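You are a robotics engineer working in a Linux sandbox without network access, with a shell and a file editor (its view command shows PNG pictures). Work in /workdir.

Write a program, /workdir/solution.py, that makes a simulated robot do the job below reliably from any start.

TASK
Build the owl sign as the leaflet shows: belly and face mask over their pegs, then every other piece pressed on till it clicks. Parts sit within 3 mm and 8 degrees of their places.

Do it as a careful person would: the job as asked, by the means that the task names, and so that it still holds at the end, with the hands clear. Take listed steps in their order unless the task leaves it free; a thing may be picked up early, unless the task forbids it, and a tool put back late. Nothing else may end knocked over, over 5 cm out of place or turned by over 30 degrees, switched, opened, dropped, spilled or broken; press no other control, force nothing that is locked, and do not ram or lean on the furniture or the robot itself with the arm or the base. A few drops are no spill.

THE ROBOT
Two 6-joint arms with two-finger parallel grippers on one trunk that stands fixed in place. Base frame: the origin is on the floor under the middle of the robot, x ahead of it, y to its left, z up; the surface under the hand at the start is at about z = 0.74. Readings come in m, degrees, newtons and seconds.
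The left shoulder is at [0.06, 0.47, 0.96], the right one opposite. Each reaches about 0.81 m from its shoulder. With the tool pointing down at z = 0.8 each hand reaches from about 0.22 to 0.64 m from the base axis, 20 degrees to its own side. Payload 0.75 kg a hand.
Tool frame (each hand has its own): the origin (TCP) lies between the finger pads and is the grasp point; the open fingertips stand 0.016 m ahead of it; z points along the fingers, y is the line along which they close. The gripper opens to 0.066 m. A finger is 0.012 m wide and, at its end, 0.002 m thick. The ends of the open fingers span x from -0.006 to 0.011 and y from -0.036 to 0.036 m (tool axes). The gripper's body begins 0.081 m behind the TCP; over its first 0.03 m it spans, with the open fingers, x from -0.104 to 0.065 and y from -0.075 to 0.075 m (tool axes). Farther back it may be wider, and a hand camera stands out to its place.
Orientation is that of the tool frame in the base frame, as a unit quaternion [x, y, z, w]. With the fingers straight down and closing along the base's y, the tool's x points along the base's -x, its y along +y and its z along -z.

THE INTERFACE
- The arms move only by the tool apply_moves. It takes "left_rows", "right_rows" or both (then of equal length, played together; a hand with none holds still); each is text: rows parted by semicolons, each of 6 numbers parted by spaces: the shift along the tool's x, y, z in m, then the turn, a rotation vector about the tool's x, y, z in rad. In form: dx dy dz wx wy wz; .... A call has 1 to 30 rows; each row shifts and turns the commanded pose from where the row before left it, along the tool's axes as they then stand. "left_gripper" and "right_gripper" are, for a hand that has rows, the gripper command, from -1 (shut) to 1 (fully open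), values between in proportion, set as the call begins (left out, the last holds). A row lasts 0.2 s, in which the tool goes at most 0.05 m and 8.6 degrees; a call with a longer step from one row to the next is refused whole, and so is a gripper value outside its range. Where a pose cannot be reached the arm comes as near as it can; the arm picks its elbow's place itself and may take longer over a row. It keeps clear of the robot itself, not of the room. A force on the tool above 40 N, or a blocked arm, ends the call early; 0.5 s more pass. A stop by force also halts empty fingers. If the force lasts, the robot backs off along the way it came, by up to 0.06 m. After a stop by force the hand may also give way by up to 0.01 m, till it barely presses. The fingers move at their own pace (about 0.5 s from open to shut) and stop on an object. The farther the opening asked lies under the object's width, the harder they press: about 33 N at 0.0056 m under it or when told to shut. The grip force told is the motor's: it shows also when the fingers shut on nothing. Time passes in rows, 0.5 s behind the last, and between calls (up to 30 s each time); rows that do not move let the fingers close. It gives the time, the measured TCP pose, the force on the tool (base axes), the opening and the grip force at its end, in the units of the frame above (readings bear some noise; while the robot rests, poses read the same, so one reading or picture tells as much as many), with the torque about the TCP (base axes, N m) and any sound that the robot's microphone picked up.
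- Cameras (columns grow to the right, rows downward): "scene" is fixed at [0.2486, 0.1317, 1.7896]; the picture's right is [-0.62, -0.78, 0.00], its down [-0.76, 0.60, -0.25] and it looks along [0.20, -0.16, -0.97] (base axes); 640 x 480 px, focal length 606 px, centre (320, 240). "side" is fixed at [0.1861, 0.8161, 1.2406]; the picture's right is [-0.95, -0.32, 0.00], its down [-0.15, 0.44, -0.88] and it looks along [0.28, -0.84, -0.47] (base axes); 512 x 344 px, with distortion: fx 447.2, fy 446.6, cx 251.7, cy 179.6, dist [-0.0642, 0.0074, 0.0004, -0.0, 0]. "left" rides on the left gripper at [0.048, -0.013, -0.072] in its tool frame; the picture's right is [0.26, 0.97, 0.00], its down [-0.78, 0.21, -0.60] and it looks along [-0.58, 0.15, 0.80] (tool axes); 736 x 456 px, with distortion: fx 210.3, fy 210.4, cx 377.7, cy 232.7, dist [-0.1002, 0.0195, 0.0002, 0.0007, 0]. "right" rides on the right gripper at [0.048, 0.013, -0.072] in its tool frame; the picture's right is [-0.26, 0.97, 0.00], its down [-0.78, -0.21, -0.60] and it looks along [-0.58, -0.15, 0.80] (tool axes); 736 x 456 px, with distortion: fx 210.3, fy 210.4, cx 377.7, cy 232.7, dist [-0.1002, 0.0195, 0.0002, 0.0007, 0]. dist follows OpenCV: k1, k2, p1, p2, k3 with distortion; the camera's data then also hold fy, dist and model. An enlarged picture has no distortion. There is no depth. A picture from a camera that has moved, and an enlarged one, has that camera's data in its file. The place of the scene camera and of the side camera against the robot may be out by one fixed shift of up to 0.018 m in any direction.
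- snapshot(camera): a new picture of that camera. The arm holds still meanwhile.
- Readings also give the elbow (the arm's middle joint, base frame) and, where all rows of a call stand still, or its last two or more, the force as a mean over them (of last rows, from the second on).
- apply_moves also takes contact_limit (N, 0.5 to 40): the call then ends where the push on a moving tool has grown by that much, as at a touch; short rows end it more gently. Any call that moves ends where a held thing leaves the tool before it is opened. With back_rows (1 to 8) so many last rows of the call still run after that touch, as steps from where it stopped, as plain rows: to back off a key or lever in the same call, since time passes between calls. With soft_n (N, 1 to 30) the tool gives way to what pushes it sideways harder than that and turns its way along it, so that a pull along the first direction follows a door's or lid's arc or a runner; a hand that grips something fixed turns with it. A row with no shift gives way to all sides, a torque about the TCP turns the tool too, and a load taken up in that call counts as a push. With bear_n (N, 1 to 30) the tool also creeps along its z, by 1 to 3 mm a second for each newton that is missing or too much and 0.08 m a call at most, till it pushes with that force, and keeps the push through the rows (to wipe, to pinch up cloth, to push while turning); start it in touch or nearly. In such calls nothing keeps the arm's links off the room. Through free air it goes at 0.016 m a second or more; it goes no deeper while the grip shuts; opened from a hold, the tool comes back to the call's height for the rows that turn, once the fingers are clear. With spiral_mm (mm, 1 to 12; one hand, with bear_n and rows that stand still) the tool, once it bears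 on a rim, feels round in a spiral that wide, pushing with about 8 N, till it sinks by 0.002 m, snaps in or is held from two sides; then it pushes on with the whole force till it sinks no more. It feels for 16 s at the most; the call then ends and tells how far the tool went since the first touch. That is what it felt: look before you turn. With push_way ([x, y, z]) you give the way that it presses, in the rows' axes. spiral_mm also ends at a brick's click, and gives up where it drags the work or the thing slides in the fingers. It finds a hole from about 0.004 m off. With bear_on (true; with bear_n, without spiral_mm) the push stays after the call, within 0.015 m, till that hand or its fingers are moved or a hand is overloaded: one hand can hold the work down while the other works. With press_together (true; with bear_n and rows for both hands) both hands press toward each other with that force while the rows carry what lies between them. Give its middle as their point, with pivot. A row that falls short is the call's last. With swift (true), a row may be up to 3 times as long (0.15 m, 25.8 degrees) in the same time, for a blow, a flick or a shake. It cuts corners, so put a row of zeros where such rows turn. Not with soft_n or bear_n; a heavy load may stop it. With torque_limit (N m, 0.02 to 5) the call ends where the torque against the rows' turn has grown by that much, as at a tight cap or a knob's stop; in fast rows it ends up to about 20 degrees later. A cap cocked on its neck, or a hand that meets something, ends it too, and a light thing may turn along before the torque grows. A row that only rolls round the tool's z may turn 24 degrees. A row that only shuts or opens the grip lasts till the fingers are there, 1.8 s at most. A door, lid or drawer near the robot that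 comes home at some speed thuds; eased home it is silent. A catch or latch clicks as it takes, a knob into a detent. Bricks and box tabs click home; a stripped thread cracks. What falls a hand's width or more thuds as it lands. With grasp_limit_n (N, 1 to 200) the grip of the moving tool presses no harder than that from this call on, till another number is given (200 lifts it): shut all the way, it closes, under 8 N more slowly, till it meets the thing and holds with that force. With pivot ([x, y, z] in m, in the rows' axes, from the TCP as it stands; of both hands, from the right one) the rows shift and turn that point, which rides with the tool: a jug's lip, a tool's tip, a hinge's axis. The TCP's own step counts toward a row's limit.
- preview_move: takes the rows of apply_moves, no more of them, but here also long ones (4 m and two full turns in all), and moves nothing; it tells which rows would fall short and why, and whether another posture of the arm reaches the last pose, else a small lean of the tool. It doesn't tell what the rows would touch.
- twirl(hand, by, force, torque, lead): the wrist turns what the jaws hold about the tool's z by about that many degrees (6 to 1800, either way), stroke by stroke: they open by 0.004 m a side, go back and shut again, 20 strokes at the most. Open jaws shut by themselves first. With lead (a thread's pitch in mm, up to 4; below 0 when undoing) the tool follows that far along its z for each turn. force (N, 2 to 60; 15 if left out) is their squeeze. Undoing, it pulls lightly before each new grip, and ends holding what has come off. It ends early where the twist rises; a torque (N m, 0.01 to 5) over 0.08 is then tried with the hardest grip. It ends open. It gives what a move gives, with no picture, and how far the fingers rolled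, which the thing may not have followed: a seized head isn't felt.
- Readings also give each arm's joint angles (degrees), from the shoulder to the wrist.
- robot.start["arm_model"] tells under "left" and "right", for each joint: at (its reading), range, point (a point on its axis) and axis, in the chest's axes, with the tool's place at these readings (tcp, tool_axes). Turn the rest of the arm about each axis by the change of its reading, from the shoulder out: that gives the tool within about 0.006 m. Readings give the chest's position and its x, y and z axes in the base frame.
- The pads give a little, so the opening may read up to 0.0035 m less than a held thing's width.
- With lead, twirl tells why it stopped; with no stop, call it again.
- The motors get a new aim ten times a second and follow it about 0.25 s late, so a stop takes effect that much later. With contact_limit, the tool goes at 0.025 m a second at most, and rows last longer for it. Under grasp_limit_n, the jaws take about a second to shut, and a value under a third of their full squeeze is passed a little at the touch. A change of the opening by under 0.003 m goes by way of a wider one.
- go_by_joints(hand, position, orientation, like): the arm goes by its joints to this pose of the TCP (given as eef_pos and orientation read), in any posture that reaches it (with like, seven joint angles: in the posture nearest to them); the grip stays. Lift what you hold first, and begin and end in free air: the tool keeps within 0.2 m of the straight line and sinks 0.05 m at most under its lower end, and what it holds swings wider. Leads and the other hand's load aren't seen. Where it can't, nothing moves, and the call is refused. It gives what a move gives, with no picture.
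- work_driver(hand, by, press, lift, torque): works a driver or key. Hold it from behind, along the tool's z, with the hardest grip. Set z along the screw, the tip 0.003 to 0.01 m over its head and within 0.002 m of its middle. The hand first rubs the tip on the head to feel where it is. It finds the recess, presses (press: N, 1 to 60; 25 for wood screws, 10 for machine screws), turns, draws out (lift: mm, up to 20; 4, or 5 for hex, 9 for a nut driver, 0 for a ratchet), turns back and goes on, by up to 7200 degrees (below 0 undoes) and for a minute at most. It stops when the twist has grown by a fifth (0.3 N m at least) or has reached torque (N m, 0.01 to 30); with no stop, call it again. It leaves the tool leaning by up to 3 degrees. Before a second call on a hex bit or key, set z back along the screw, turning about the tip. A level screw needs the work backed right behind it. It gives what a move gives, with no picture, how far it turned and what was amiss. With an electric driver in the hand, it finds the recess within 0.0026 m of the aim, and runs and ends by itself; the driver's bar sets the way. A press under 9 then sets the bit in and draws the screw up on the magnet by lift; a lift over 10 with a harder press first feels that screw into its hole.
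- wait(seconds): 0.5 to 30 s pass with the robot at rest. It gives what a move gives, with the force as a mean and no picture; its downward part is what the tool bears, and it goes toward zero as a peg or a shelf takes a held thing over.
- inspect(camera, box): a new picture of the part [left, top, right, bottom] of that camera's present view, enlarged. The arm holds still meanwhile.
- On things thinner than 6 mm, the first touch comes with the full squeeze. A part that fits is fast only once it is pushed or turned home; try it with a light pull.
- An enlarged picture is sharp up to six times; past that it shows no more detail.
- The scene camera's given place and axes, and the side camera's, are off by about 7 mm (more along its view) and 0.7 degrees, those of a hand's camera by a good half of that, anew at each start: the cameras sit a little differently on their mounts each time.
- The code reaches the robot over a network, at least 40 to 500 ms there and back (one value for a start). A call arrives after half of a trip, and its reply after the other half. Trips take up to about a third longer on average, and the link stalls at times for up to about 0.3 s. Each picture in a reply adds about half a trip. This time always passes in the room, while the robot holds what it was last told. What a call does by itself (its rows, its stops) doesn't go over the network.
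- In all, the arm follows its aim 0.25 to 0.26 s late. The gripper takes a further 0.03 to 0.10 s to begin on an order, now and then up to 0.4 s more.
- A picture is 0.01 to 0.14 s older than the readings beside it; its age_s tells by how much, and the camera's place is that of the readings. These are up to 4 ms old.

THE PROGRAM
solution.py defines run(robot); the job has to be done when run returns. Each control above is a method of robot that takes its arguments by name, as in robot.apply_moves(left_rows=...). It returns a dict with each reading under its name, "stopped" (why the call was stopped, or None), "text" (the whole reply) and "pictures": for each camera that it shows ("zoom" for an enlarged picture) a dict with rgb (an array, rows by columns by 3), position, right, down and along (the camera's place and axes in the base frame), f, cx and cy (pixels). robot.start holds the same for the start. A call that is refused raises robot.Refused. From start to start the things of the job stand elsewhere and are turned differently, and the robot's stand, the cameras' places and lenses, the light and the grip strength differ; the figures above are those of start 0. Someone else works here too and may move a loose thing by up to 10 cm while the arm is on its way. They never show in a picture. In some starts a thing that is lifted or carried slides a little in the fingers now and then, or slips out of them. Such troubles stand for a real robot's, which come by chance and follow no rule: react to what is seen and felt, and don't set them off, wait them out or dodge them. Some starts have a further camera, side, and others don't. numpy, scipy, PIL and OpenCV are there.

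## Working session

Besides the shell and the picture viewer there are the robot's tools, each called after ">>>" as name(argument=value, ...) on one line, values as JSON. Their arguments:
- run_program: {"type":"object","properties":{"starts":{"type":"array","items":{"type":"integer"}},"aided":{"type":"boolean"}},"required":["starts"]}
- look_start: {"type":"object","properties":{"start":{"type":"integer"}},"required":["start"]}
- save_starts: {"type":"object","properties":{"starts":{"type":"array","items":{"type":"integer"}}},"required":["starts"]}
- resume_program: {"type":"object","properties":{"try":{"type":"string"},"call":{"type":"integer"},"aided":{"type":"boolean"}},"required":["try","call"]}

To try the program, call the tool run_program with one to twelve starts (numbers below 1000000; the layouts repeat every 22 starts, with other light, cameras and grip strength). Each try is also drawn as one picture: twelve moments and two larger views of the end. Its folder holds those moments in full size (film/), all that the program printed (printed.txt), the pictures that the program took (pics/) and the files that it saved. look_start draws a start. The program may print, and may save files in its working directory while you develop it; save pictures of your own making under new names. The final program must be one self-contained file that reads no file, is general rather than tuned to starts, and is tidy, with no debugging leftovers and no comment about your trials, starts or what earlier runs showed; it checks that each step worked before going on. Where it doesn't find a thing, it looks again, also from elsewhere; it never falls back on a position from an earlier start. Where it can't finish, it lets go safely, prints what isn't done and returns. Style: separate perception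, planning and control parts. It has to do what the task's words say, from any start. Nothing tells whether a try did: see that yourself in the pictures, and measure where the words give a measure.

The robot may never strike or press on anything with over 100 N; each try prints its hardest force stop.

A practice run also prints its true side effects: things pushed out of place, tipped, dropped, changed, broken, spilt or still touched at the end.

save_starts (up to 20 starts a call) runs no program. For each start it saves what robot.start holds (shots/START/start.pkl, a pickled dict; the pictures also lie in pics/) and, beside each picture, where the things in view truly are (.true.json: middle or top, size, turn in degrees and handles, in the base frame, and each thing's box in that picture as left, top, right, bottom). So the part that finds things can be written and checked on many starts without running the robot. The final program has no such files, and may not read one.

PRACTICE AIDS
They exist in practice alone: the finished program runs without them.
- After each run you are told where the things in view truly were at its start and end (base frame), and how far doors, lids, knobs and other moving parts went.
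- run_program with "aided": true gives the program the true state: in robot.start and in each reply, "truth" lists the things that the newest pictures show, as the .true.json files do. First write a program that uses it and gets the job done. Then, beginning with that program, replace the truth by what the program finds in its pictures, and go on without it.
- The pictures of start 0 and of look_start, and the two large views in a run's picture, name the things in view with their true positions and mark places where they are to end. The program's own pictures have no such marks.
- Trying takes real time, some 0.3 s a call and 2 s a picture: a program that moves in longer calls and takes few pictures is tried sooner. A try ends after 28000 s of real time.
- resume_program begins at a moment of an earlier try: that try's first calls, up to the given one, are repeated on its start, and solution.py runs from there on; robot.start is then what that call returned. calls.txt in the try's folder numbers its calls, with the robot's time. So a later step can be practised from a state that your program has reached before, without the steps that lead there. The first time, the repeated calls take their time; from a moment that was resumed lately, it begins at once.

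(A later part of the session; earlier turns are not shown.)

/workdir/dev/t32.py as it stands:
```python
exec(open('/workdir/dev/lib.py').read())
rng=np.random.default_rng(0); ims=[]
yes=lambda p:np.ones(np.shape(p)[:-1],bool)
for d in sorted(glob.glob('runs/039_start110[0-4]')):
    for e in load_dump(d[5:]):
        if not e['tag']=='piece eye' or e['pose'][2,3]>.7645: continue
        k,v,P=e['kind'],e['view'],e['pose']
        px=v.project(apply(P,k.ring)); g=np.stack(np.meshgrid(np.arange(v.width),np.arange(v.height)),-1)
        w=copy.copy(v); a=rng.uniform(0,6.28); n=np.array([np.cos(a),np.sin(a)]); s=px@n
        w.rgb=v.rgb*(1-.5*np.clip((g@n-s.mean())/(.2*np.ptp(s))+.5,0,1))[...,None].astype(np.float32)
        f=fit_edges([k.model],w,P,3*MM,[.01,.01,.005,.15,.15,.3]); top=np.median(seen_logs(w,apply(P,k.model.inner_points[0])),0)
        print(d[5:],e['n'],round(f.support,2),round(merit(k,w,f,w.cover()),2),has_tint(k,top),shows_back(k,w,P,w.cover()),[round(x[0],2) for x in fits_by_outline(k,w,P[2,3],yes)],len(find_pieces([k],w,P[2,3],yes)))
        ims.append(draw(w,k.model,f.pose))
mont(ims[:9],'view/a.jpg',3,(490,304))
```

```bash
cd /workdir; cat src/g_planner.py src/f_world.py
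```

```text
# ----------------------------------------------------------------------------
# Planning: grasps, places to put a piece down, pressing poses and paths
# ----------------------------------------------------------------------------

def skewed(grips, skews):
    """The grips, and the same turned to either side; closing fingers turn the piece back into line."""
    return grips + [(point, angle + side * skew, cost + 1 + (skew / 15) ** 2)
                    for point, angle, cost in grips for skew in skews for side in (-1, 1)]


# For each kind: where the fingertips may go in mm, the direction of closing in degrees, and a cost.
GRIPS = {
    BELLY: [((0, 0), angle, (angle / 14) ** 2) for angle in range(-24, 25, 8)],
    MASK: [((29 * side, 0), 90 + side * angle, ((angle - 20) / 20) ** 2)
           for side in (-1, 1) for angle in range(4, 41, 6)],
    RIGHT_WING: skewed([((-0.5, y), 0, cost) for y, cost in ((1, 6), (5, 0.5), (8, 0))], (12, 24)),
    LEFT_WING: skewed([((0.5, y), 0, cost) for y, cost in ((1, 6), (5, 0.5), (8, 0))], (12, 24)),
    BEAK: [((-0.9 * side, 3.2), -25.6 * side, 0) for side in (-1, 1)] + [((0, 7.2), 0, 0.4), ((0, 0), 90, 1.0)],
    EYE: [((0, 0), angle, 0) for angle in range(0, 180, 15)],
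    MOON: [((5.8, -2), 161.1 + angle, (angle / 14) ** 2) for angle in range(-24, 25, 12)]
    + [((0, 0), 71.1 + angle, 0.3 + (angle / 18) ** 2) for angle in range(-24, 25, 8)],
    BRANCH: skewed([((x, 0), 90, (x / 55) ** 2) for x in (-62, -45, -30, -15, 0, 15, 30, 40)], (12, 24, 36, 48)),
}
LEANS, GRASP_LEANS = np.radians(np.arange(-40, 51, 5)), np.radians(np.arange(-45, 61, 5))
FINGER_ROOM = 5 * MM
TRAVEL_ROOM = 20 * MM
LOOK_HEIGHT = 45 * MM
REGRASP_COST, NUDGE_COST = 3.0, 18.0


def tool_at(tip, axes):
    """The tool's pose with the middle of its fingertips at this point."""
    return make_pose(tip - axes @ TIP, axes)


class Grasps:
    """All ways to hold a kind of piece: the tool's pose in the piece's frame, the width to span and a cost."""

    def __init__(self, kind):
        depths = (8 * MM, 6.5 * MM) if kind is BELLY else (8 * MM,)
        grasps = [self.grasp(kind, *grip, heading, lean, depth)
                  for grip, heading, lean, depth in itertools.product(GRIPS[kind], (0, np.pi), GRASP_LEANS, depths)]
        usable = [grasp for grasp in grasps if grasp[1] < FULL_OPENING - 8 * MM]
        self.poses, self.widths, self.costs = map(np.array, zip(*usable))

    @staticmethod
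    def grasp(kind, point, angle, cost, heading, lean, depth):
        """Leaning fingers grip near their tips' low corner, and their low edges cross the piece's rim behind it."""
        frame, axes = flat_pose(*np.multiply(point, MM), 0, np.radians(angle - 90)), tool_axes(heading, lean)
        downhill = np.copysign(1, lean) * axes[:, 0]
        tip = -downhill * min(abs(lean), 0.6) * 5 * MM
        tip[2] = TIP_HALF_WIDTH * abs(downhill[2]) - depth
        ring = apply(inverse(frame), kind.felt_ring)
        along = (ring[:, 0] - tip[0]) * np.sign(downhill[0])
        gripped = ring[np.abs(along) < TIP_HALF_WIDTH, 1]
        passed = ring[(along > -TIP_HALF_WIDTH) & (along < TIP_HALF_WIDTH + 0.8 * depth * np.tan(abs(lean) + 0.3)), 1]
        tip[1] = (passed.max() + passed.min()) / 2
        cost += 0.5 * (lean / 0.5) ** 2 + (np.ptp(passed) - np.ptp(gripped)) / (3 * MM) + (8 * MM - depth) / (3 * MM)
        return frame @ tool_at(tip, axes), np.ptp(passed), cost


GRASPS = {kind: Grasps(kind) for kind in KINDS}


def opening_for(width):
    return np.minimum(width + 2 * FINGER_ROOM, FULL_OPENING)


def release_height(kind):
    """How far over its seat a piece may be let go."""
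    return {BELLY: 4 * MM, MASK: 5 * MM}.get(kind, 2 * MM)


class Pick:
    """A planned grasp: which arm, the tool's pose, the width it closes on, and the cost of the whole step."""

    def __init__(self, cost=np.inf, arm=None, pose=None, width=0.0):
        self.cost, self.arm, self.pose, self.width = cost, arm, pose, width


class Push:
    """A planned push: which arm, the tool's poses, and the cost."""

    def __init__(self, cost=np.inf, arm=None, poses=()):
        self.cost, self.arm, self.poses = cost, arm, poses


class Planner:
    """Chooses how to bring one piece to its place, given the table as it is."""

    def __init__(self, world, arms, piece, place):
        self.world, self.arms, self.piece, self.kind = world, arms, piece, piece.kind
        yaws = np.arange(24) * np.pi / 12 if self.kind is EYE else [0.0]
        self.places = np.array([place @ flat_pose(0, 0, 0, yaw) for yaw in yaws])
        self.relief = world.relief(without=piece)
        self.near, self.far = self.relief.widened(2 * MM), self.relief.widened(8 * MM)
        self.grasps = GRASPS[self.kind]

    def hand_cost(self, arm, poses):
        """The cost of the arm's posture and of the room left under the hand."""
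        cost = arm.strain(poses)
        usable = np.isfinite(cost)
        hand = apply_each(poses[usable], HAND_POINTS)
        room = np.minimum(self.far.clearance(hand), self.world.leaflet_gap(hand) - 5 * MM)
        cost[usable] = (np.maximum(cost[usable], arm.strain(shifted(poses[usable], LOOK_HEIGHT * UP)))
                        + np.where(room > 2 * MM, (np.maximum(0.02 - room, 0) / 0.01) ** 2, np.inf))
        return cost

    @staticmethod
    def sight_cost(arm, poses, normal):
        slant = angle_between(poses[..., :3, :3] @ (arm.mount[:3, 3] - TIP), normal)
        return (np.maximum(slant - 0.6, 0) / 0.5) ** 2 + 30 * np.maximum(slant - 1.2, 0)

    def placing_cost(self, arm, grasps, widths):
        """The cost of putting the piece on, for each of its equal places and each grasp."""
        poses = shifted((self.world.plaque @ self.places)[:, None] @ grasps, release_height(self.kind) * UP)
        cost = self.hand_cost(arm, poses) + 1.5 * max(1, 0.03 / self.kind.radius) * self.sight_cost(arm, poses, UP)
        usable = np.isfinite(cost)
        fingers = apply_each(poses[usable], finger_points(np.broadcast_to(widths, cost.shape)[usable] + 3 * MM))
        dip, close = (np.maximum(-relief.clearance(fingers), 0) / MM for relief in (self.relief, self.near))
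        cost[usable] += np.where(dip < 3, dip + 0.15 * close, np.inf)
        return cost

    def height_error(self, lying):
        """How much higher the arm sees things near the piece than they are known to be."""
        return np.clip(self.relief.gap_under(self.kind, lying), -2 * MM, 5 * MM)

    def picking(self, arm, lying):
        """For each grasp, the tool's best pose at the piece when it lies like this, and its cost.

        To keep the fingers off what is beside the piece, one may be higher than the other, or nearer to it.
        """
        grasps, normal = self.grasps, lying[:3, 2]
        fingers, least = finger_points(opening_for(grasps.widths)), 1.5 * MM + self.height_error(lying)
        best_cost, best_poses = np.full(len(grasps.costs), np.inf), lying @ grasps.poses
        for step in (0, -4 * MM, 4 * MM):
            poses = lying @ grasps.poses
            rolls = np.cross(poses[:, :3, 1], normal) * np.arcsin(step / grasps.widths)[:, None]
            poses = shifted(turned_about(poses, rolls, apply_each(poses, TIP[None])[:, 0]), abs(step) / 2 * normal)
            for aside in (0, -2.5 * MM, 2.5 * MM):
                moved = shifted(poses, aside * poses[:, :3, 1])
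                rise = np.maximum(least - self.near.clearance(apply_each(moved, fingers)), 0)
                moved, lost = shifted(moved, rise[:, None] * UP), (rise + abs(step)) / MM
                cost = np.where(lost < 5.5, lost ** 2 / 6, np.inf) + grasps.costs + abs(aside) / (2 * MM)
                hopeful = cost < best_cost
                cost[hopeful] += (self.hand_cost(arm, moved[hopeful])
                                  + 0.3 * self.sight_cost(arm, moved[hopeful], normal))
                better = cost < best_cost
                best_cost[better], best_poses[better] = cost[better], moved[better]
        for failed in self.world.failed_grasps[self.kind]:
            best_cost += 3 * np.exp(-(angle_between(grasps.poses[:, :3, 1], failed[:3, 1]) / 0.2) ** 2
                                    - (angle_between(grasps.poses[:, :3, 2], failed[:3, 2]) / 0.3) ** 2)
        return best_poses, best_cost

    def crowded(self):
        """The relief with the piece itself in it."""
        return self.world.relief().widened(3 * MM)

    def onward_costs(self):
        return {arm: self.placing_cost(arm, self.grasps.poses, self.grasps.widths).min(0) for arm in self.arms}

    def rests(self):
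        """Free, flat places for the piece to lie, and the cost of going on from each."""
        grid = np.stack(np.meshgrid(np.arange(0.27, 0.64, 0.03), np.arange(-0.42, 0.43, 0.04)), -1).reshape(-1, 2)
        spots = with_z(grid, self.relief.at(grid) + THICKNESS)
        spots = spots[spots[:, 2] < self.world.board[2, 3] + THICKNESS + MM]
        turns = np.array([flat_pose(0, 0, 0, yaw) @ make_pose(-self.kind.middle) for yaw in np.arange(12) * np.pi / 6])
        poses = np.concatenate([shifted(turns, spot) for spot in spots])
        ring = self.kind.ring[::3]
        around = np.vstack([ring + margin * unit(with_z(slope(self.kind.shape, ring[:, :2] / MM), 0.0))
                            for margin in (-8 * MM, 0, 8 * MM, 16 * MM, 24 * MM)])
        heights = self.relief.at(apply_each(poses, around)) - poses[:, None, 2, 3] + THICKNESS
        poses = poses[(heights.max(1) < MM) & (heights[:, :3 * len(ring)].min(1) > -MM)]
        cost = np.full(len(poses), 5 * REGRASP_COST)
        for arm, onward in self.onward_costs.items():
            total = onward + self.grasps.costs
            for index in np.argsort(total)[:8]:
                cost = np.minimum(cost, total[index] + self.hand_cost(arm, poses @ self.grasps.poses[index]))
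        return poses, cost + 2 * (norm(poses[:, :2, 3] - self.piece.pose[:2, 3])
                                  + norm(poses[:, :2, 3] - self.world.plaque[:2, 3]))

    def best_rest(self, arm, grasp):
        """The cost from the best place to lay the piece down when it is held like this, and the tool's pose there.

        A piece that is held at too steep a lean for lying flat is set down on its far end.
        """
        lean = np.arcsin(-grasp[2, 0])
        grasp = turned_about(grasp, (lean - np.clip(lean, LEANS[1], LEANS[-2])) * grasp[:3, 1], apply(grasp, TIP))
        poses, onward = self.rests
        cost = onward + self.hand_cost(arm, poses @ grasp)
        return (cost.min(), poses[np.argmin(cost)] @ grasp) if len(cost) else (np.inf, None)

    def pick(self, favourite=None):
        """The best grasp, for bringing the piece straight to its place or by way of a rest."""
        options, best = [], Pick()
        for arm in self.arms:
            poses, cost = self.picking(arm, self.piece.pose)
            if favourite is not None:
                turning = angle_between(poses[:, :3, 0], favourite.pose[:3, 0])
                cost += np.minimum(2 * turning, 1.5) if arm is favourite.arm else 3
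            options.append((arm, poses, cost))
            total = cost + self.onward_costs[arm]
            index = np.argmin(total)
            if total[index] < best.cost:
                best = Pick(total[index], arm, poses[index], self.grasps.widths[index])
        for arm, poses, cost in options:
            for index in np.argsort(cost)[:10]:
                if cost[index] + REGRASP_COST < best.cost:
                    total = cost[index] + REGRASP_COST + self.best_rest(arm, self.grasps.poses[index])[0]
                    if total < best.cost:
                        best = Pick(total, arm, poses[index], self.grasps.widths[index])
        return best

    def pushes(self, track, outward, depths):
        """For each point of a track that begins on the piece's rim, the best push with the shut fingers up to there.

        The fingers start just clear of the piece, and reach down its wall by one of these depths.
        """
        tools = tools_at(track[0], LEANS)
        tools, depths = np.tile(tools, (len(depths), 1, 1)), np.repeat(depths, len(tools))
        fingers = apply_each(tools, FINGER_POINTS) - track[0]
        drops = fingers[..., 2].min(1) + depths
        gaps = np.max(np.where(fingers[..., 2] < drops[:, None] + 3 * MM, -fingers @ outward, 0), 1)
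        paths = np.array([shifted(tools, point - track[0] + np.outer(gaps, outward) - np.outer(drops, UP))
                          for point in (track[0] + 5 * MM * outward, *track[1:])])
        fingers = apply_each(paths, FINGER_POINTS)
        is_clear = ((self.near.clearance(fingers) > self.height_error(self.piece.pose) + MM)
                    & (self.world.leaflet_gap(fingers) > 5 * MM) & (self.crowded.clearance(fingers[0]) > 0))
        cost = np.where(is_clear, (gaps / 0.012) ** 2 + (depths.max() - depths) / MM, np.inf)
        cost = np.maximum.accumulate([cost + self.hand_cost(arm, paths) for arm in self.arms], 1)
        for count in range(2, len(track)):
            arm, index = np.unravel_index(np.argmin(cost[:, count]), cost[:, count].shape)
            if np.isfinite(cost[arm, count, index]):
                yield Push(0.3 * cost[arm, count, index], self.arms[arm], paths[:count + 1, index])

    def slides(self):
        """For points round the piece's rim: the point, the way out from it, how sharply the rim bends there, and the
        poses through which a push there takes the piece."""
        kind, start = self.kind, levelled(self.piece.pose)
        spread = np.mean(norm(kind.model.inner_points[0] - kind.middle))
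        normals = unit(with_z(slope(kind.shape, kind.ring[:, :2] / MM), 0.0))
        bends = np.max([angle_between(normals, np.roll(normals, step, 0)) for step in range(-3, 4)], 0)
        for index in range(0, len(normals), 1 + len(normals) // 30):
            point, inward, lever = kind.ring[index], -normals[index], kind.ring[index] - kind.middle
            spin = np.cross(lever, inward) / spread ** 2
            step = nudged(make_pose(kind.middle), np.r_[inward, spin] * 0.01 / norm(inward + np.cross(spin, lever)))
            steps = [np.linalg.matrix_power(step @ make_pose(-kind.middle), count) for count in range(7)]
            yield point, -start[:3, :3] @ inward, bends[index], start @ np.array(steps)

    def lying_cost(self, pose):
        """The cost of grasping the piece once it has dropped from this level pose onto what is under it.

        Where there is no grasp, it is the lower the nearer the piece is, and the better it is turned for one.
        """
        ground = self.relief.at(apply(pose, self.kind.ring)).max()
        pose = shifted(pose, (ground + THICKNESS - pose[2, 3]) * UP)
        tips_over = self.relief.at(apply(pose, (self.kind.ring + self.kind.middle) / 2)).min() < ground - MM
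        reach = min((pose[:3, 3] - arm.chain.shoulder for arm in self.arms), key=norm)
        crossness = np.min(np.abs((pose @ self.grasps.poses)[:, :3, 1] @ unit(reach)) + 0.1 * self.grasps.costs)
        return 8 * tips_over + min(100 * norm(reach) + 30 * crossness,
                                   *(self.picking(arm, pose)[1].min() for arm in self.arms))

    def nudge(self):
        """The best push for leaving the piece where it is easier to grasp."""
        best = Push()
        for point, outward, bend, lyings in self.slides():
            track, rings = apply_each(lyings, point[None])[:, 0], apply_each(lyings, self.kind.ring)
            ground = self.relief.at(rings).max(1)
            gaps = self.world.leaflet_gap(rings)
            is_free = np.cumprod((ground < ground[0] + MM) & (gaps > min(8 * MM, gaps[0] - MM))) > 0
            track += apply(self.piece.pose, point) - track[0]
            for push in self.pushes(track[:max(is_free.sum(), 1)], outward, (7 * MM, 4 * MM)):
                push.cost += 0.2 * len(push.poses) + (bend / 0.45) ** 4 + self.lying_cost(lyings[len(push.poses) - 1])
                push.cost += 100 * sum(norm((push.poses[0] - tried)[:3, 3]) < 0.012 for tried in self.world.pushes)
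                best = min(best, push, key=lambda option: option.cost)
        return best

    def topple(self):
        """The push that lays a piece that stands on its side on its back."""
        ring, outward = apply(self.piece.pose, self.kind.ring), unit(self.piece.pose[:3, 2] * (1, 1, 0))
        top, height = with_z(self.piece.middle[:2], ring[:, 2].max()), np.ptp(ring[:, 2])
        track = top - np.outer(np.linspace(0, 1.4 * height, 6), outward)
        return [Push(), *self.pushes(track, outward, [0.35 * height])][-1]


def tools_at(point, leans):
    """Poses with the fingertips at the point, for all headings and these leans."""
    headings, leans = np.meshgrid(np.arange(24) * np.pi / 12, leans)
    return tool_at(point, tool_axes(headings.ravel(), leans.ravel()))


def calibration_poses(world, arm, count):
    """Poses that view the plaque with the wrist in very different postures."""
    poses = tools_at(world.plaque[:3, 3], np.radians(np.arange(-30, 31, 10)))
    poses = shifted(poses, -0.095 * poses[:, :3, 2])
    poses = np.concatenate([shifted(poses, step * unit(arm.chain.shoulder - poses[0, :3, 3]) * (1, 1, 0))
                            for step in (0, 0.04, 0.08)])
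    eyes = (poses @ arm.mount)[:, :3, 3] - world.plaque[:3, 3]
    cost = arm.strain(poses) + 3 * angle_between(eyes, UP) ** 2 + 20 * np.maximum(0.12 - eyes[:, 2], 0)
    cost += np.repeat([0, 0.4, 1.0], len(poses) // 3)
    cost[world.leaflet_gap(apply_each(poses, HAND_POINTS)) < 0.04] = np.inf
    wrists = arm.calibration.joints(poses)[:, 3:] * (1.5, 2.5, 1)
    chosen = [np.argmin(cost)]
    while len(chosen) < count:
        novelty = norm(wrists[:, None] - wrists[chosen]).min(1)
        chosen.append(np.argmin(cost - 3 * novelty))
    return poses[sorted(chosen, key=lambda index: abs(wrists[index, 2] - wrists[chosen[0], 2]))]


def within_reach(arms, point):
    """The point, or if it is far out, one on the way to it from the nearer shoulder."""
    way = min(((point - arm.chain.shoulder) * (1, 1, 0) for arm in arms), key=norm)
    return point - unit(way) * max(norm(way) - 0.69, 0)


def upright_pose(world, arms, point, camera_side=None):
    """The arm and pose that have the fingertips at this point, as upright as can be."""
    relief = world.relief().widened(8 * MM)
    poses = tools_at(point, LEANS)
    hand = apply_each(poses, HAND_POINTS)
    room = np.minimum(relief.clearance(hand), world.leaflet_gap(hand) - 0.01)
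    cost = np.where(room > 5 * MM, (angle_between(poses[:, :3, 2], -UP) / 0.35) ** 2, 1000)
    if camera_side is not None:
        cost += (angle_between(poses[:, :3, 0], camera_side) / 0.3) ** 2
    costs = [cost + np.maximum(arm.strain(poses), arm.strain(shifted(poses, LOOK_HEIGHT * UP))) + arm.is_parked
             for arm in arms]
    if np.min(costs) >= 1000:
        raise Setback("no arm reaches there")
    arm, index = np.unravel_index(np.argmin(costs), np.shape(costs))
    return arms[arm], poses[index]


def travel_path(world, arm, goal):
    """Poses from the tool's to the goal that pass over everything, keeping a held piece as level as can be."""
    start, end, load = arm.joints, arm.calibration.joints(goal), arm.load
    count = 3 + int(np.abs(end - start).max() / np.radians(5))
    shares = np.linspace(0, 1, count)[:, None]
    sweep = arm.calibration.tool(start + shares * (end - start))
    points = np.vstack([finger_points(arm.opening), HAND_POINTS])
    righting = np.zeros((count, 3))
    if load is not None:
        points = np.vstack([points, apply(load.pose, load.kind.ring[::3] - THICKNESS * UP)])
        normals = (sweep @ load.pose)[:, :3, 2]
        righting = np.cross(normals, unit(normals[0] + shares * (normals[-1] - normals[0])))
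    relief = world.relief().widened(0.018)
    inward, arch = unit((arm.chain.shoulder - sweep[:, :3, 3]) * (1, 1, 0)), np.sqrt(4 * shares * (1 - shares))
    options = []
    for levelling, pull, rise in itertools.product((1, 0.5, 0) if load else (0,), (0, 0.03, 0.07, 0.12), (0, 0.06)):
        poses = shifted(turned_about(sweep, levelling * righting, sweep[:, :3, 3]), arch * (pull * inward + rise * UP))
        lift = maximum_filter1d(np.maximum(TRAVEL_ROOM - relief.clearance(apply_each(poses, points)), 0), 3)
        poses = shifted(poses, lift[:, None] * UP)
        gap = world.leaflet_gap(apply_each(poses, points))
        jump = np.abs(np.diff(arm.calibration.joints(poses), axis=0)).max()
        cost = (np.minimum(arm.strain(poses), 30).mean() + 10 * (pull + rise) + 300 * np.maximum(0.03 - gap, 0).mean()
                + 10 * (1 - levelling) * norm(righting).max() + 100 * (jump > 0.6))
        options.append((cost, poses))
    return [*min(options, key=lambda option: option[0])[1], goal]


# ----------------------------------------------------------------------------
# Planning: what is known of the table
# ----------------------------------------------------------------------------

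class Piece:
    def __init__(self, kind, pose):
        self.kind, self.pose = kind, pose

    @property
    def middle(self):
        return apply(self.pose, self.kind.middle)

    @property
    def stands(self):
        """Whether it is on its side."""
        return tilt_of(self.pose) > 1.1

    def solid(self):
        return self.kind.solid(self.pose)


class World:
    """The poses of the things on the table, and which of the leaflet's steps are done."""

    def __init__(self, plaque, board, leaflet):
        self.plaque, self.board, self.leaflet = plaque, board, leaflet
        self.table = board[2, 3] - BOARD_THICKNESS
        self.loose, self.done = [], []
        self.failed_grasps = {kind: [] for kind in KINDS}
        self.pushes, self.false_leads = [], []

    def missing(self):
        """The kinds of the pieces that are neither on the plaque nor known to lie somewhere."""
        kinds = [kind for kind, _ in STEPS[len(self.done):]]
        for piece in self.loose:
            kinds.remove(piece.kind)
        return kinds

    def of_kind(self, kind):
        return [piece for piece in self.loose if piece.kind is kind]

    def drop_false_leads(self):
        """Forget pieces seen from afar at spots where a close look did not bear them out."""
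        self.loose = [piece for piece in self.loose if not any(
            lead.kind is piece.kind and norm((lead.middle - piece.middle)[:2]) < 0.012 for lead in self.false_leads)]

    def solids(self, without=None):
        """The solids that may hide edges from a camera."""
        return mounted(self.plaque, self.done) + [piece.solid() for piece in self.loose if piece is not without]

    def relief(self, without=None):
        ground = [apply(self.board, BOARD_SLAB)] + [apply(self.plaque, layer) for layer in PLAQUE_LAYERS]
        return Relief(self.table, ground + self.solids(without))

    def may_hold_piece(self, points, on_plaque, other_than=None):
        """For each point, whether a patch of colour there may be a loose piece that is not yet known."""
        known = [apply(self.plaque @ place, kind.middle) for kind, place in self.done]
        known += [piece.middle for piece in self.loose if piece is not other_than]
        return np.all([on_plaque | (BASE(apply(inverse(self.plaque), points)[..., :2] / MM) > 0),
                       LEAFLET(apply(inverse(self.leaflet), points)[..., :2] / MM) > 0,
                       *(norm((points - middle)[..., :2]) > 0.013 for middle in known)], 0)

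    def note(self, kind, pose, eye):
        """Add a piece seen from afar, moved along the line of sight till it lies on what is under it."""
        sight = apply(pose, kind.middle) - eye
        self.loose.append(Piece(kind, shifted(pose, -self.relief().gap_under(kind, pose) * sight / sight[2])))

    def offset(self, piece, place):
        """How far the piece is to the side of its place, and how far its highest point is over it."""
        ring = apply(inverse(self.plaque @ place) @ piece.pose, piece.kind.ring)
        aside = norm(ring.mean(0)[:2]) if piece.kind is EYE else norm((ring - piece.kind.ring)[:, :2]).max()
        return aside, ring[:, 2].max()

    def leaflet_gap(self, points):
        """How far the nearest of each set of points stays from the leaflet, which leans back."""
        x, y, z = np.moveaxis(apply(inverse(self.leaflet), points), -1, 0)
        return np.maximum(LEAFLET_SLOPE * z - x, np.abs(y) - LEAFLET_HALF_WIDTH).min(-1)


class Relief:
    """The height of whatever stands on the table, on a millimetre grid."""

    LOW, HIGH = np.array([0.05, -0.75]), np.array([0.95, 0.75])

    def __init__(self, table, solids):
        self.heights = np.full(((self.HIGH - self.LOW) / MM).astype(int)[::-1], table, np.float32)
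        for rings in solids:
            cells = self.cells(rings)
            corner, (width, height) = cells.min((0, 1)), np.ptp(cells, axis=(0, 1)) + 1
            covered = np.zeros((height, width), np.uint8)
            fill_solid(covered, *(cells - corner))
            top, axis = rings[np.argmax(rings[..., 2].mean(1))], unit(rings[1, 0] - rings[0, 0])
            a, b, c = np.linalg.lstsq(with_z((top[:, :2] - self.LOW) / MM - corner, 1.0), top[:, 2], rcond=None)[0]
            plane = a * np.arange(width) + b * np.arange(height)[:, None] + c if abs(axis[2]) > 0.5 else np.inf
            plane = np.clip(plane, table, rings[..., 2].max())
            patch = self.heights[corner[1]:corner[1] + height, corner[0]:corner[0] + width]
            np.maximum(patch, plane * covered, out=patch)

    def cells(self, points):
        return np.clip(np.rint((points[..., :2] - self.LOW) / MM), 0,
                       np.array(self.heights.shape[::-1]) - 1).astype(np.int32)

    def at(self, points):
        cells = self.cells(points)
        return self.heights[cells[..., 1], cells[..., 0]]

    def widened(self, margin):
        wider = copy.copy(self)
        wider.heights = cv2.dilate(self.heights, np.ones((2 * round(margin / MM) + 1,) * 2, np.uint8))
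        return wider

    def clearance(self, points):
        """How far the lowest of each set of points lies over what is under it."""
        return np.min(points[..., 2] - self.at(points), -1)

    def gap_under(self, kind, pose):
        return self.clearance(apply(pose, 0.8 * kind.ring + 0.2 * kind.middle - THICKNESS * UP))
```

```bash
cd /workdir; cat src/h_arm.py; cat t31.py t32.py; cat dev/debug.py
```

```text
# ----------------------------------------------------------------------------
# Control: one arm
# ----------------------------------------------------------------------------

class Arm:
    """Moves the tool to poses of the room, making up for false readings and for the joints' sag and friction."""

    # A joint rests at its aim plus SAG, less PLAY if it has been rising and plus PLAY if it has been falling.
    SAG = np.radians([0, 0.5, -0.2, 0, 0.3, 0])
    PLAY = np.radians([0.13, 0.7, 0.2, 0.12, 0.15, 0.12])
    REVERSAL = np.radians([0.1, 0.4, 0.4, 0.3, 0.3, 0.3])
    WEIGHTS = np.array([1, 1, 0.6, 0.06, 0.06, 0.06])

    def __init__(self, link, side):
        self.link, self.side = link, side
        self.chain = Chain(link.start["arm_model"][side], link.start["chest position"])
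        self.camera = Camera(link, side)
        self.read(link.start)
        self.calibration = Calibration(self.chain,
                                       inverse(self.chain.forward(self.joints)) @ self.camera.lens.given_pose)
        self.aim, self.way, self.is_parked = self.joints, np.zeros(6), False
        self.load = None

    def read(self, reply):
        axes = Rotation.from_quat(reply[f"{self.side}_orientation"]).as_matrix()
        self.joints = self.chain.joints(make_pose(reply[f"{self.side}_eef_pos"], axes))
        self.opening = reply[f"{self.side}_gripper_width"]
        self.force = np.array(reply[f"{self.side}_ft_force"])

    @property
    def pose(self):
        return self.calibration.tool(self.joints)

    @property
    def mount(self):
        return self.calibration.mount

    def held(self):
        """The load as it now is in the room."""
        return Piece(self.load.kind, self.pose @ self.load.pose)

    def strain(self, poses):
        return self.chain.strain(self.calibration.joints(poses))

    def look(self, points):
        """An enlarged picture of these points, with the fingers as its foreground."""
        pixels = self.camera.pixels(apply(inverse(self.pose @ self.mount), points))
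        view = self.camera.enlarge(pixels.min(0), pixels.max(0))
        self.joints = self.chain.joints(view.given_pose @ inverse(self.calibration.given_mount))
        view.pose = self.pose @ self.mount
        view.foreground = [apply(self.pose, rings) for rings in finger_solids(self.opening)]
        return view

    def play(self, steps, opening=None, **options):
        """Send rows, each a change of pose in the tool's axes."""
        rows = ";".join(" ".join(f"{value:.6f}" for value in (*step[:3, 3], *turn_vector(step[:3, :3])))
                        for step in steps)
        if opening is not None:
            options[f"{self.side}_gripper"] = float(np.clip(2 * opening / FULL_OPENING - 1, -1, 1))
        reply = self.link.call("apply_moves", **{f"{self.side}_rows": rows}, **options)
        self.read(reply)
        if reply["stopped"] or "out of reach" in reply["text"]:
            self.aim = self.joints
            raise Setback(f"the {self.side} arm did not get through: {reply['stopped'] or 'out of reach'}")

    def aim_for(self, joints):
        return joints - self.SAG + self.PLAY * self.way

    def drive(self, aims, opening=None, touching=False):
        """Command these joint angles, one a row. Only while touching does the aim run ahead of the arm."""
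        commands = subdivided(self.chain.forward(np.array([self.aim, *aims])), 0.045, 0.14)
        steps = inverse(commands[:-1]) @ commands[1:]
        self.is_parked = False
        for first in range(0, len(steps), 30):
            self.play(steps[first:first + 30], opening)
        self.aim = aims[-1] if touching else self.aim_for(self.joints)

    def follow(self, poses, pace, opening=None):
        """Go through the poses, by at most pace a row, taking up each joint's play where it turns back."""
        path = self.calibration.joints(subdivided([self.pose, *poses], pace))
        path = np.vstack([path[:-1], path[-2] + np.outer((0.6, 0.9, 1), path[-1] - path[-2])])
        aims = []
        for before, joints in zip(path, path[1:]):
            self.way = np.clip(self.way + (joints - before) / self.REVERSAL, -1, 1)
            aims.append(self.aim_for(joints))
        self.drive(aims, opening)

    def creep(self, pose, drop, touching=False):
        """A slow step down by drop at most, which takes out most of the sideways error. The shoulder never rises."""
        here = self.pose
        effects = np.array([difference(self.calibration.tool(self.joints + probe), here) / 1e-4
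                            for probe in 1e-4 * np.eye(6)])
        wanted = 0.65 * difference(pose, here)
        wanted[2] = np.clip(pose[2, 3] - here[2, 3], -drop, 0)
        move = lsq_linear(np.vstack([(effects * self.WEIGHTS).T, 0.03 * np.eye(6)]),
                          np.r_[wanted * self.WEIGHTS, np.zeros(6)], (np.where(np.arange(6) == 1, 0, -1), 1), "bvls").x
        way, self.way = self.way, np.clip(self.way + move / self.REVERSAL, -1, 1)
        shares = np.linspace(0, 1, 3 + int(-wanted[2] / (3 * MM)))[1:]
        self.drive(self.aim + np.outer(shares, move + self.PLAY * (self.way - way)), touching=touching)

    def miss(self, pose):
        """How far the tool is to the side of the pose, counting its turn too."""
        return norm(difference(self.pose, pose) * self.WEIGHTS * (1, 1, 0, 1, 1, 1))

    def height_over(self, pose):
        return self.pose[2, 3] - pose[2, 3]

    def approach(self, pose, tolerance, opening=None):
        """Come down to just over the pose, and in line with it."""
        self.follow([shifted(pose, 14 * MM * UP), shifted(pose, 7 * MM * UP)], 8 * MM, opening)
        for _ in range(8):
            if self.miss(pose) < tolerance and self.height_over(pose) < 4 * MM:
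                return
            self.creep(pose, np.clip(self.height_over(pose) - 3 * MM, 1.5 * MM, 8 * MM))
        if self.miss(pose) > 2.5 * tolerance:
            raise Setback(f"the {self.side} arm does not settle")

    def lower(self, pose, step):
        """Step down to the pose, pressing only lightly on what is in the way. Returns the height left."""
        stalls = 0
        while self.height_over(pose) > MM and stalls < 3:
            before = self.height_over(pose)
            self.creep(pose, step, touching=True)
            if before - self.height_over(pose) < 0.3 * min(step, before):
                stalls += 3 if self.force[2] > 9 else 1
            else:
                stalls = max(stalls - 0.5, 0)
        return self.height_over(pose)

    def relax(self):
        """Take off whatever push the arm has built up, leaving it where it is."""
        self.way = np.zeros(6)
        self.drive(self.aim + np.outer((0.5, 1), self.aim_for(self.joints) - self.aim))

    def press(self, force, clicks, depth):
        """Bear down ever harder till the count of clicks is up to this one, or the force or the depth is reached."""
        start = self.pose
        for _ in range(16):
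            if self.link.clicks >= clicks or self.force[2] > force or self.height_over(start) < -depth:
                break
            self.creep(shifted(self.pose, -0.01 * UP), 3 * MM, touching=True)

    def rise(self, height):
        goal = shifted(self.pose, height * UP)
        for _ in range(3):
            self.follow([goal], 6 * MM)
            if self.height_over(goal) > -0.012:
                break

    def open(self, opening):
        self.play([np.eye(4)] * 3, opening, grasp_limit_n=200)

    def close(self):
        """Shut gently, so that the piece can settle between the fingers, and then firmly."""
        self.play([np.eye(4)] * 6, 0.0, grasp_limit_n=6)
        self.play([np.eye(4)] * 3, 0.0, grasp_limit_n=200)


# ---- dev hooks -------------------------------------------------------------
import pickle, sys, time, os
np.set_printoptions(precision=1, suppress=True, linewidth=200)
LOGF = open('out.txt', 'w'); DUMP = []; NOW = {'t': 0, 'n': 0, 'truth': None}
def L(*a): LOGF.write(f"{NOW['n']:4d} {NOW['t']:6.1f} " + ' '.join(str(x) for x in a) + '\n'); LOGF.flush()
def dd(a, b):
    d = difference(a, b); return np.r_[d[:3] * 1e3, np.degrees(d[3:])]
def callers(skip=2, n=3):
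    f = sys._getframe(skip); names = []
    while f and len(names) < n:
        if not f.f_code.co_name.startswith(('<', 'w_')): names.append(f.f_code.co_name)
        f = f.f_back
    return '<'.join(names)
class Spy:
    def __init__(s, robot): s.__dict__['r'] = robot
    def __getattr__(s, name):
        f = getattr(s.r, name)
        if not callable(f) or name == 'Refused': return f
        def w_call(**k):
            r = f(**k); NOW['n'] += 1; NOW['t'] = r.get('time', NOW['t']); NOW['truth'] = r.get('truth', NOW['truth'])
            extra = [l for l in r['text'].split('\n') if not l.startswith(('left_', 'right_', 'time', 'chest', 'stops so far')) and 'joints allow' not in l]
            extra = extra if name == 'apply_moves' else [l for l in extra if l.startswith('heard')]
            if extra: L('  TEXT', extra, r['stopped'])
            return r
        return w_call
def wrap(owner, name):
    def deco(g):
        old = getattr(owner, name) if owner else globals()[name]
        def w_new(*a, **k): return g(old, *a, **k)
        if owner: setattr(owner, name, w_new)
        else: globals()[name] = w_new
    return deco
@wrap(Arm, 'follow')
def w_follow(old, arm, poses, *a, **k):
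    try: return old(arm, poses, *a, **k)
    finally: L(' mv', arm.side[0], callers(), 'p', arm.pose[:3, 3] * 1e3, 'err', dd(arm.pose, poses[-1]), 'F', arm.force, f'w {arm.opening*1e3:.1f}')
@wrap(Arm, 'creep')
def w_creep(old, arm, pose, *a, **k):
    try: return old(arm, pose, *a, **k)
    finally: L(' cr', arm.side[0], callers(n=2), 'err', dd(arm.pose, pose) if 'press' not in callers() else arm.pose[:3, 3] * 1e3, 'F', arm.force, f'w {arm.opening*1e3:.1f}')
@wrap(Arm, 'close')
def w_close(old, arm):
    p = arm.pose
    try: return old(arm)
    finally: L(' close', arm.side[0], 'moved', dd(arm.pose, p), 'F', arm.force, f'w {arm.opening*1e3:.1f}')
@wrap(Arm, 'open')
def w_open(old, arm, *a):
    p = arm.pose
    try: return old(arm, *a)
    finally: L(' open', arm.side[0], 'moved', dd(arm.pose, p), 'F', arm.force, f'w {arm.opening*1e3:.1f}')
@wrap(Arm, 'relax')
def w_relax(old, arm):
    p = arm.pose
    try: return old(arm)
    finally: L(' relax', arm.side[0], 'moved', dd(arm.pose, p), 'F', arm.force)
@wrap(Arm, 'lower')
def w_lower(old, arm, *a):
    r = old(arm, *a); L('lower', callers(n=1), f'left {r*1e3:.1f}'); return r
@wrap(World, 'offset')
def w_offset(old, w, piece, place):
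    r = old(w, piece, place)
    if r[0] < .02: L('offset', piece.kind.name, np.array(r) * 1e3, dd(inverse(w.plaque) @ piece.pose, place))
    return r
@wrap(Builder, 'mount')
def w_mount(old, b, kind, place):
    L('=== STEP', kind.name)
    try: old(b, kind, place); L('=== DONE', kind.name)
    except Setback as e: L('=== SETBACK', kind.name, e); raise
def overlay(tag, view, models, pose, solids=(), guess=None, **more):
    im = view.rgb.astype(np.uint8)[:, :, ::-1].copy(); blocked = view.cover(solids, pose)
    cv2.drawContours(im, cv2.findContours(blocked, cv2.RETR_LIST, cv2.CHAIN_APPROX_NONE)[0], -1, (255, 255, 0), 1)
    for model in models:
        e = Edges(view, [view.cover(solids, pose @ flat_pose(0, 0, model.floor)), view.cover(solids)], model, pose, .001)
        if len(e.points):
            px = view.project(apply(pose, e.points))
            for p, a, b, s in zip(px, np.sum((px - e.pixels) * e.across, -1), e.strength, e.scale):
                cv2.circle(im, tuple(np.rint(p * 16).astype(int).tolist()), 20, (0, 255, 0) if abs(a) < max(1, .00025 * s) and b > .3 else (0, 0, 255), -1, cv2.LINE_AA, 4)
    cv2.putText(im, f"{NOW['n']} {tag}", (4, 18), 0, .6, (255, 0, 255), 2)
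    cv2.imwrite(f"o{NOW['n']:04d}_{tag.split()[0]}.jpg", im, [cv2.IMWRITE_JPEG_QUALITY, 75])
    d = dict(view.__dict__); d['rgb'] = cv2.imencode('.jpg', view.rgb.astype(np.uint8), [cv2.IMWRITE_JPEG_QUALITY, 95, cv2.IMWRITE_JPEG_SAMPLING_FACTOR, cv2.IMWRITE_JPEG_SAMPLING_FACTOR_444])[1]; d['blocked'] = cv2.imencode('.png', view.blocked)[1]
    d['foreground'] = [np.float32(s) for s in view.foreground]
    DUMP.append(dict(n=NOW['n'], tag=tag, view=d, pose=pose, guess=guess, solids=[np.float32(s) for s in solids], truth=NOW['truth'], **more))
@wrap(None, 'refine_plaque')
def w_rp(old, view, guess, done, doubt):
    t = time.process_time(); f = old(view, guess, done, doubt)
    L('plaque', callers(), f'sup {f.support:.2f} n {f.count} e {f.error:.2f}', 'moved', dd(f.pose, guess), f'{time.process_time()-t:.1f}s')
    overlay('scene' if 'overview' in callers() else 'plaque', view, plaque_models(done), f.pose, mounted(f.pose, done), guess, done=len(done)); return f
@wrap(None, 'refine_piece')
def w_rq(old, kind, view, guess, solids, reach):
    t = time.process_time(); m, p = old(kind, view, guess, solids, reach)
    L('piece', kind.name, callers(), f'merit {m:.2f}', 'moved', dd(p, guess), 'at', p[:3, 3] * 1e3, f'tilt {np.degrees(tilt_of(p)):.1f} {time.process_time()-t:.1f}s')
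    overlay('piece ' + kind.name, view, [kind.model], p, solids, guess); return m, p
@wrap(Calibration, 'learn')
def w_learn(old, c, *a):
    r = old(c, *a); L('learn', f'{r:.1f}', np.degrees(c.errors[:6]), c.errors[6:12] * 1e3, np.degrees(c.errors[12:])); return r
@wrap(Planner, 'pick')
def w_pick(old, p, *a):
    t = time.process_time(); b = old(p, *a)
    L('pick', p.kind.name, f'cost {b.cost:.1f}', *((b.arm.side, 'q', np.degrees(b.arm.calibration.joints(b.pose)).round(), 'tip', apply(inverse(p.piece.pose) @ b.pose, TIP) * 1e3, f'lean {np.degrees(np.arcsin(-b.pose[2,0])):.0f} w {b.width*1e3:.1f}') if b.arm else ()), f'{time.process_time()-t:.1f}s'); return b
@wrap(None, 'refine_load')
def w_load(old, kind, view, guess, tool):
    t = time.process_time(); f = old(kind, view, guess, tool)
    L('load', kind.name, f'sup {f.support:.2f} n {f.count} e {f.error:.2f}', 'moved', dd(f.pose, guess), f'tilt {np.degrees(tilt_of(f.pose)):.1f}', 'tip', apply(inverse(f.pose) @ tool, TIP) * 1e3, f'{time.process_time()-t:.1f}s')
    overlay('load ' + kind.name, view, [kind.model], f.pose, guess=guess, tool=tool); return f
@wrap(Scout, 'survey')
def w_survey(old, b, *a, **k):
    r = old(b, *a, **k); w = b.world
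    L('survey', 'plaque', w.plaque[:3, 3] * 1e3, f'{np.degrees(yaw_of(w.plaque)):.1f}', *[f'{p.kind.name} {p.middle*1e3} t{np.degrees(tilt_of(p.pose)):.0f};' for p in w.loose]); return r
@wrap(Planner, 'nudge')
def w_nudge(old, p):
    r = old(p); L('nudge', p.kind.name, f'{r.cost:.1f}', *((r.arm.side, apply(r.poses[0], TIP) * 1e3, apply(r.poses[-1], TIP) * 1e3, f'lean {np.degrees(angle_between(r.poses[0, :3, 2], -UP)):.0f}') if r.arm else ())); return r
@wrap(None, 'find_patches')
def w_patches(old, *a):
    r = old(*a); L('patches', np.array(r) * 1e3 if r else ''); return r
@wrap(None, 'find_pieces')
def w_find(old, kinds, view, z, *a):
    r = old(kinds, view, z, *a)
    if 'survey' not in callers(n=4):
        L('find', callers(), *[f'{k.name} {m:.2f} {apply(p, k.middle) * 1e3} t{np.degrees(tilt_of(p)):.0f} n{p[:3, 2]}' for m, k, p in r])
        overlay('find ' + kinds[0].name, view, [r[0][1].model] if r else [], r[0][2] if r else np.eye(4), z=z)
    return r
_run = run
def run(robot):
    try: _run(Spy(robot))
    except BaseException:
        import traceback; L(traceback.format_exc()); print('CRASH', traceback.format_exc()[-200:])
    finally:
        L('TRUTH', *[f"{t['name']} {np.array(t['centre'])*1e3} y{t['yaw']} t{t['tilt']};" for t in NOW['truth'] or []])
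        pickle.dump(DUMP, open('dump.pkl', 'wb'))cat: t31.py: No such file or directory
cat: t32.py: No such file or directory
```

```bash
cd /workdir; ls; ls dev; cat dev/t31.py dev/t32.py; cat dev/lib.py dev/world.py dev/build.sh dev/sum.sh dev/lg.sh; ls runs 2>/dev/null | tail -20
```

```text
dev
pics
runs
shots
solution.py
src
start0
view
build.sh
colours.py
debug.py
ed.py
exp10.py
exp11.py
exp12.py
exp13.py
exp14.py
exp15.py
exp5.py
exp6.py
exp7.py
exp8.py
exp9.py
exp_base.py
hand.pkl
kin0.py
lay.py
leaf.py
lg.sh
lib.py
mont.py
overview.py
par.json
pegs.py
plot.py
pmodels.py
rect.py
rect2.py
refine.py
src_020
src_022
src_028
src_039
sum.sh
t1.py
t10.py
t11.py
t12.py
t13.py
t14.py
t15.py
t16.py
t17.py
t18.py
t19.py
t2.py
t20.py
t21.py
t22.py
t23.py
t24.py
t25.py
t26.py
t27.py
t28.py
t3.py
t30.py
t31.py
t32.py
t4.py
t5.py
t6.py
t7.py
t8.py
t9.py
world.py
# find_pieces on close views with known answers; optional occlusion/shadow. usage: t31.py old|new step RUNS
import sys,glob
exec(open('/workdir/dev/lib.py').read())
if sys.argv[1]=='old': exec(open('/workdir/dev/src_039/d_search.py').read())
rng=np.random.default_rng(0); step=int(sys.argv[2]); R={}; i=0
yes=lambda p:np.ones(np.shape(p)[:-1],bool)
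for d in sorted(sum([glob.glob(f'runs/{r}_start*') for r in sys.argv[3:]],[])):
    log=open(d+'/out.txt').read()
    for e in load_dump(d[5:]):
        if not e['tag'].startswith('piece') or e['pose'][2,3]>.7645: continue
        k,v,P=e['kind'],e['view'],e['pose']
        f=fit_edges([k.model],v,P,MM,[.001]*3+[.01]*3)
        if merit(k,v,f,v.cover())<.8: continue
        i+=1
        if i%step: continue
        px=v.project(apply(P,k.ring)); g=np.stack(np.meshgrid(np.arange(v.width),np.arange(v.height)),-1)
        for mode in ('plain','cut','shade'):
            w=copy.copy(v); a=rng.uniform(0,6.28); n=np.array([np.cos(a),np.sin(a)]); s=px@n
            if mode=='cut': w.blocked=(g@n>s.min()+.7*np.ptp(s)).astype(np.uint8); w.rgb=v.rgb*(1-.8*w.blocked[...,None]).astype(np.float32)
            if mode=='shade': w.rgb=v.rgb*(1-.5*np.clip((g@n-s.mean())/(.2*np.ptp(s))+.5,0,1))[...,None].astype(np.float32)
            t=time.process_time(); r=find_pieces([k],w,apply(P,k.middle)[2]+rng.uniform(-.004,.004),yes); t=time.process_time()-t
            res='miss'
            if r:
                q=r[0][2]; ok=norm((apply(q,k.middle)-apply(P,k.middle))[:2])<.006 and (k is EYE or abs(wrapped(yaw_of(q)-yaw_of(P)))<.3) and angle_between(q[:3,2],P[:3,2])<.35
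                res='ok' if ok else 'WRONG'
                if not ok: print(d[5:],e['n'],k.name,mode,f'{r[0][0]:.2f}',dd(q,P).round())
            R.setdefault(mode,[]).append((res,t,k.name))
for m,r in R.items(): print(m,{x:sum(a[0]==x for a in r) for x in('ok','miss','WRONG')},f'{np.mean([a[1] for a in r]):.1f}s',[a[2] for a in r if a[0]=='miss'])
exec(open('/workdir/dev/lib.py').read())
rng=np.random.default_rng(0); ims=[]
yes=lambda p:np.ones(np.shape(p)[:-1],bool)
for d in sorted(glob.glob('runs/039_start110[0-4]')):
    for e in load_dump(d[5:]):
        if not e['tag']=='piece eye' or e['pose'][2,3]>.7645: continue
        k,v,P=e['kind'],e['view'],e['pose']
        px=v.project(apply(P,k.ring)); g=np.stack(np.meshgrid(np.arange(v.width),np.arange(v.height)),-1)
        w=copy.copy(v); a=rng.uniform(0,6.28); n=np.array([np.cos(a),np.sin(a)]); s=px@n
        w.rgb=v.rgb*(1-.5*np.clip((g@n-s.mean())/(.2*np.ptp(s))+.5,0,1))[...,None].astype(np.float32)
        f=fit_edges([k.model],w,P,3*MM,[.01,.01,.005,.15,.15,.3]); top=np.median(seen_logs(w,apply(P,k.model.inner_points[0])),0)
        print(d[5:],e['n'],round(f.support,2),round(merit(k,w,f,w.cover()),2),has_tint(k,top),shows_back(k,w,P,w.cover()),[round(x[0],2) for x in fits_by_outline(k,w,P[2,3],yes)],len(find_pieces([k],w,P[2,3],yes)))
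        ims.append(draw(w,k.model,f.pose))
mont(ims[:9],'view/a.jpg',3,(490,304))
import sys,glob,pickle,time,json
for f in sorted(glob.glob('/workdir/src/*.py')): exec(compile(open(f).read(),f,'exec'))
np.set_printoptions(precision=2,suppress=True,linewidth=200)
sys.path.insert(0,'/workdir/dev')
from mont import mont
def draw(view,m,pose,solids=(),reach=.001,im=None):
    if im is None: im=view.rgb.astype(np.uint8)[:,:,::-1].copy()
    e=Edges(view,[view.cover(solids,pose@flat_pose(0,0,m.floor)),view.cover(solids)],m,pose,reach)
    if not len(e.points): return im
    px=view.project(apply(pose,e.points))
    for p,a,b,s in zip(px,np.sum((px-e.pixels)*e.across,-1),e.strength,e.scale):
        cv2.circle(im,tuple(np.rint(p*16).astype(int).tolist()),20,(0,255,0) if abs(a)<max(1,.00025*s) and b>.3 else (0,0,255),-1,cv2.LINE_AA,4)
    return im
def rpose(r,h): return make_pose(r[h+'_eef_pos'],Rotation.from_quat(r[h+'_orientation']).as_matrix())
def dd(a,b):
    d=difference(a,b); return np.r_[d[:3]*1e3,np.degrees(d[3:])]
def to_view(d):
    v=View.__new__(View); v.foreground=[]; v.__dict__.update(d); v.rgb=v.rgb.astype(np.float32); return v
def load_mosaic(f):
    d,t=pickle.load(open(f,'rb')); return to_view(d),t
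def load_dump(d):
    D=pickle.load(open(f'/workdir/runs/{d}/dump.pkl','rb'))
    for e in D:
        v=dict(e['view']); v['rgb']=cv2.imdecode(v['rgb'],1); v['blocked']=cv2.imdecode(v['blocked'],0); e['view']=to_view(v); e['run']=d
        e['kind']=next((k for k in KINDS if e['tag'].endswith(k.name)),None)
    return D
# rebuild the World of a run at a scene view (from dump.pkl); arms are uncalibrated
exec(open('/workdir/dev/lib.py').read())
class FakeRobot:
    def __init__(s,layout): s.start=pickle.load(open(f'/workdir/shots/{layout}/start.pkl','rb'))
def rebuild(run,n):
    D=load_dump(run); S=[e for e in D if e['tag']=='scene']; e=[e for e in S if e['n']<=n][-1]
    b=Builder(FakeRobot(int(run.split('start')[1])%22)); v=S[0]['view']
    board=find_board(v,PLAQUE_TOP-THICKNESS); w=b.world=World(e['pose'],board,find_leaflet(v,board[2,3]-BOARD_THICKNESS))
    w.done=STEPS[:e['done']]
    for on in (False,True): b.note_pieces(w.missing(),e['view'],on)
    return b,e
def sketch(b,name,extra=(),lines=()):
    w=b.world; S=1400; im=np.full((int(.7*S),int(1.1*S),3),255,np.uint8)
    P=lambda p:np.rint(np.stack([(.55-p[...,1])*S,(.9-p[...,0])*S],-1)).astype(np.int32)
    poly=lambda p,c,t=1:cv2.polylines(im,[P(p)],True,c,t,cv2.LINE_AA)
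    poly(apply(w.board,BOARD_SLAB[1]),(0,160,200)); poly(apply(w.plaque,PLAQUE_LAYERS[0][1]),(200,80,0))
    poly(apply(w.leaflet,np.array([(0,-.215,0),(0,.215,0),(.05,.215,0),(.05,-.215,0)])),(120,120,120))
    for p in w.loose: poly(apply(p.pose,p.kind.ring),(0,0,0))
    for a in b.arms: poly(a.chain.shoulder+.74*TRIAL_YAWS[:,:,0],(200,200,255))
    for ring in extra: poly(ring,(0,0,255))
    for l in lines: cv2.arrowedLine(im,tuple(P(l[0]).tolist()),tuple(P(l[-1]).tolist()),(0,150,0),2)
    cv2.imwrite(name,im)
#!/bin/bash
# build.sh [extra files...] : solution.py = src + extras
cd /workdir; cat src/*.py "$@" > solution.py; python3 -c "import ast;ast.parse(open('solution.py').read())" && wc -l solution.py
#!/bin/bash
# sum.sh RUN : steps, setbacks, sounds
for d in runs/$1_start*; do echo "## $d"; grep -E "SETBACK|TEXT|DONE|Traceback|Error" $d/out.txt | sed -E "s/ +/ /g; s/TEXT \['heard: ([a-z ,]*)'\] None/<\1>/; s/=== //; s/DONE //; s/SETBACK/!!/; s/TEXT .*the held thing left.*/SLIP/" | awk '{ $2=""; printf "%s; ", $0}' | sed -E 's/ +/ /g' | cut -c1-${2:-1500}; echo; done
#!/bin/bash
# lg.sh DIR from to [regex]
awk -v a=$2 -v b=$3 '$1>=a && $1<=b' runs/$1/out.txt | sed -E 's/ +/ /g; s/\[ /[/g' | grep -E "${4:-.}" | cut -c1-${5:-190}
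034_start933
035_start449
035_start9
035_start911
035_start933
036_start911
037_start911
038_start911
039_start1100
039_start1101
039_start1102
039_start1103
039_start1104
039_start1105
039_start1106
039_start1107
039_start1109
039_start1112
039_start1118
039_start1119
```

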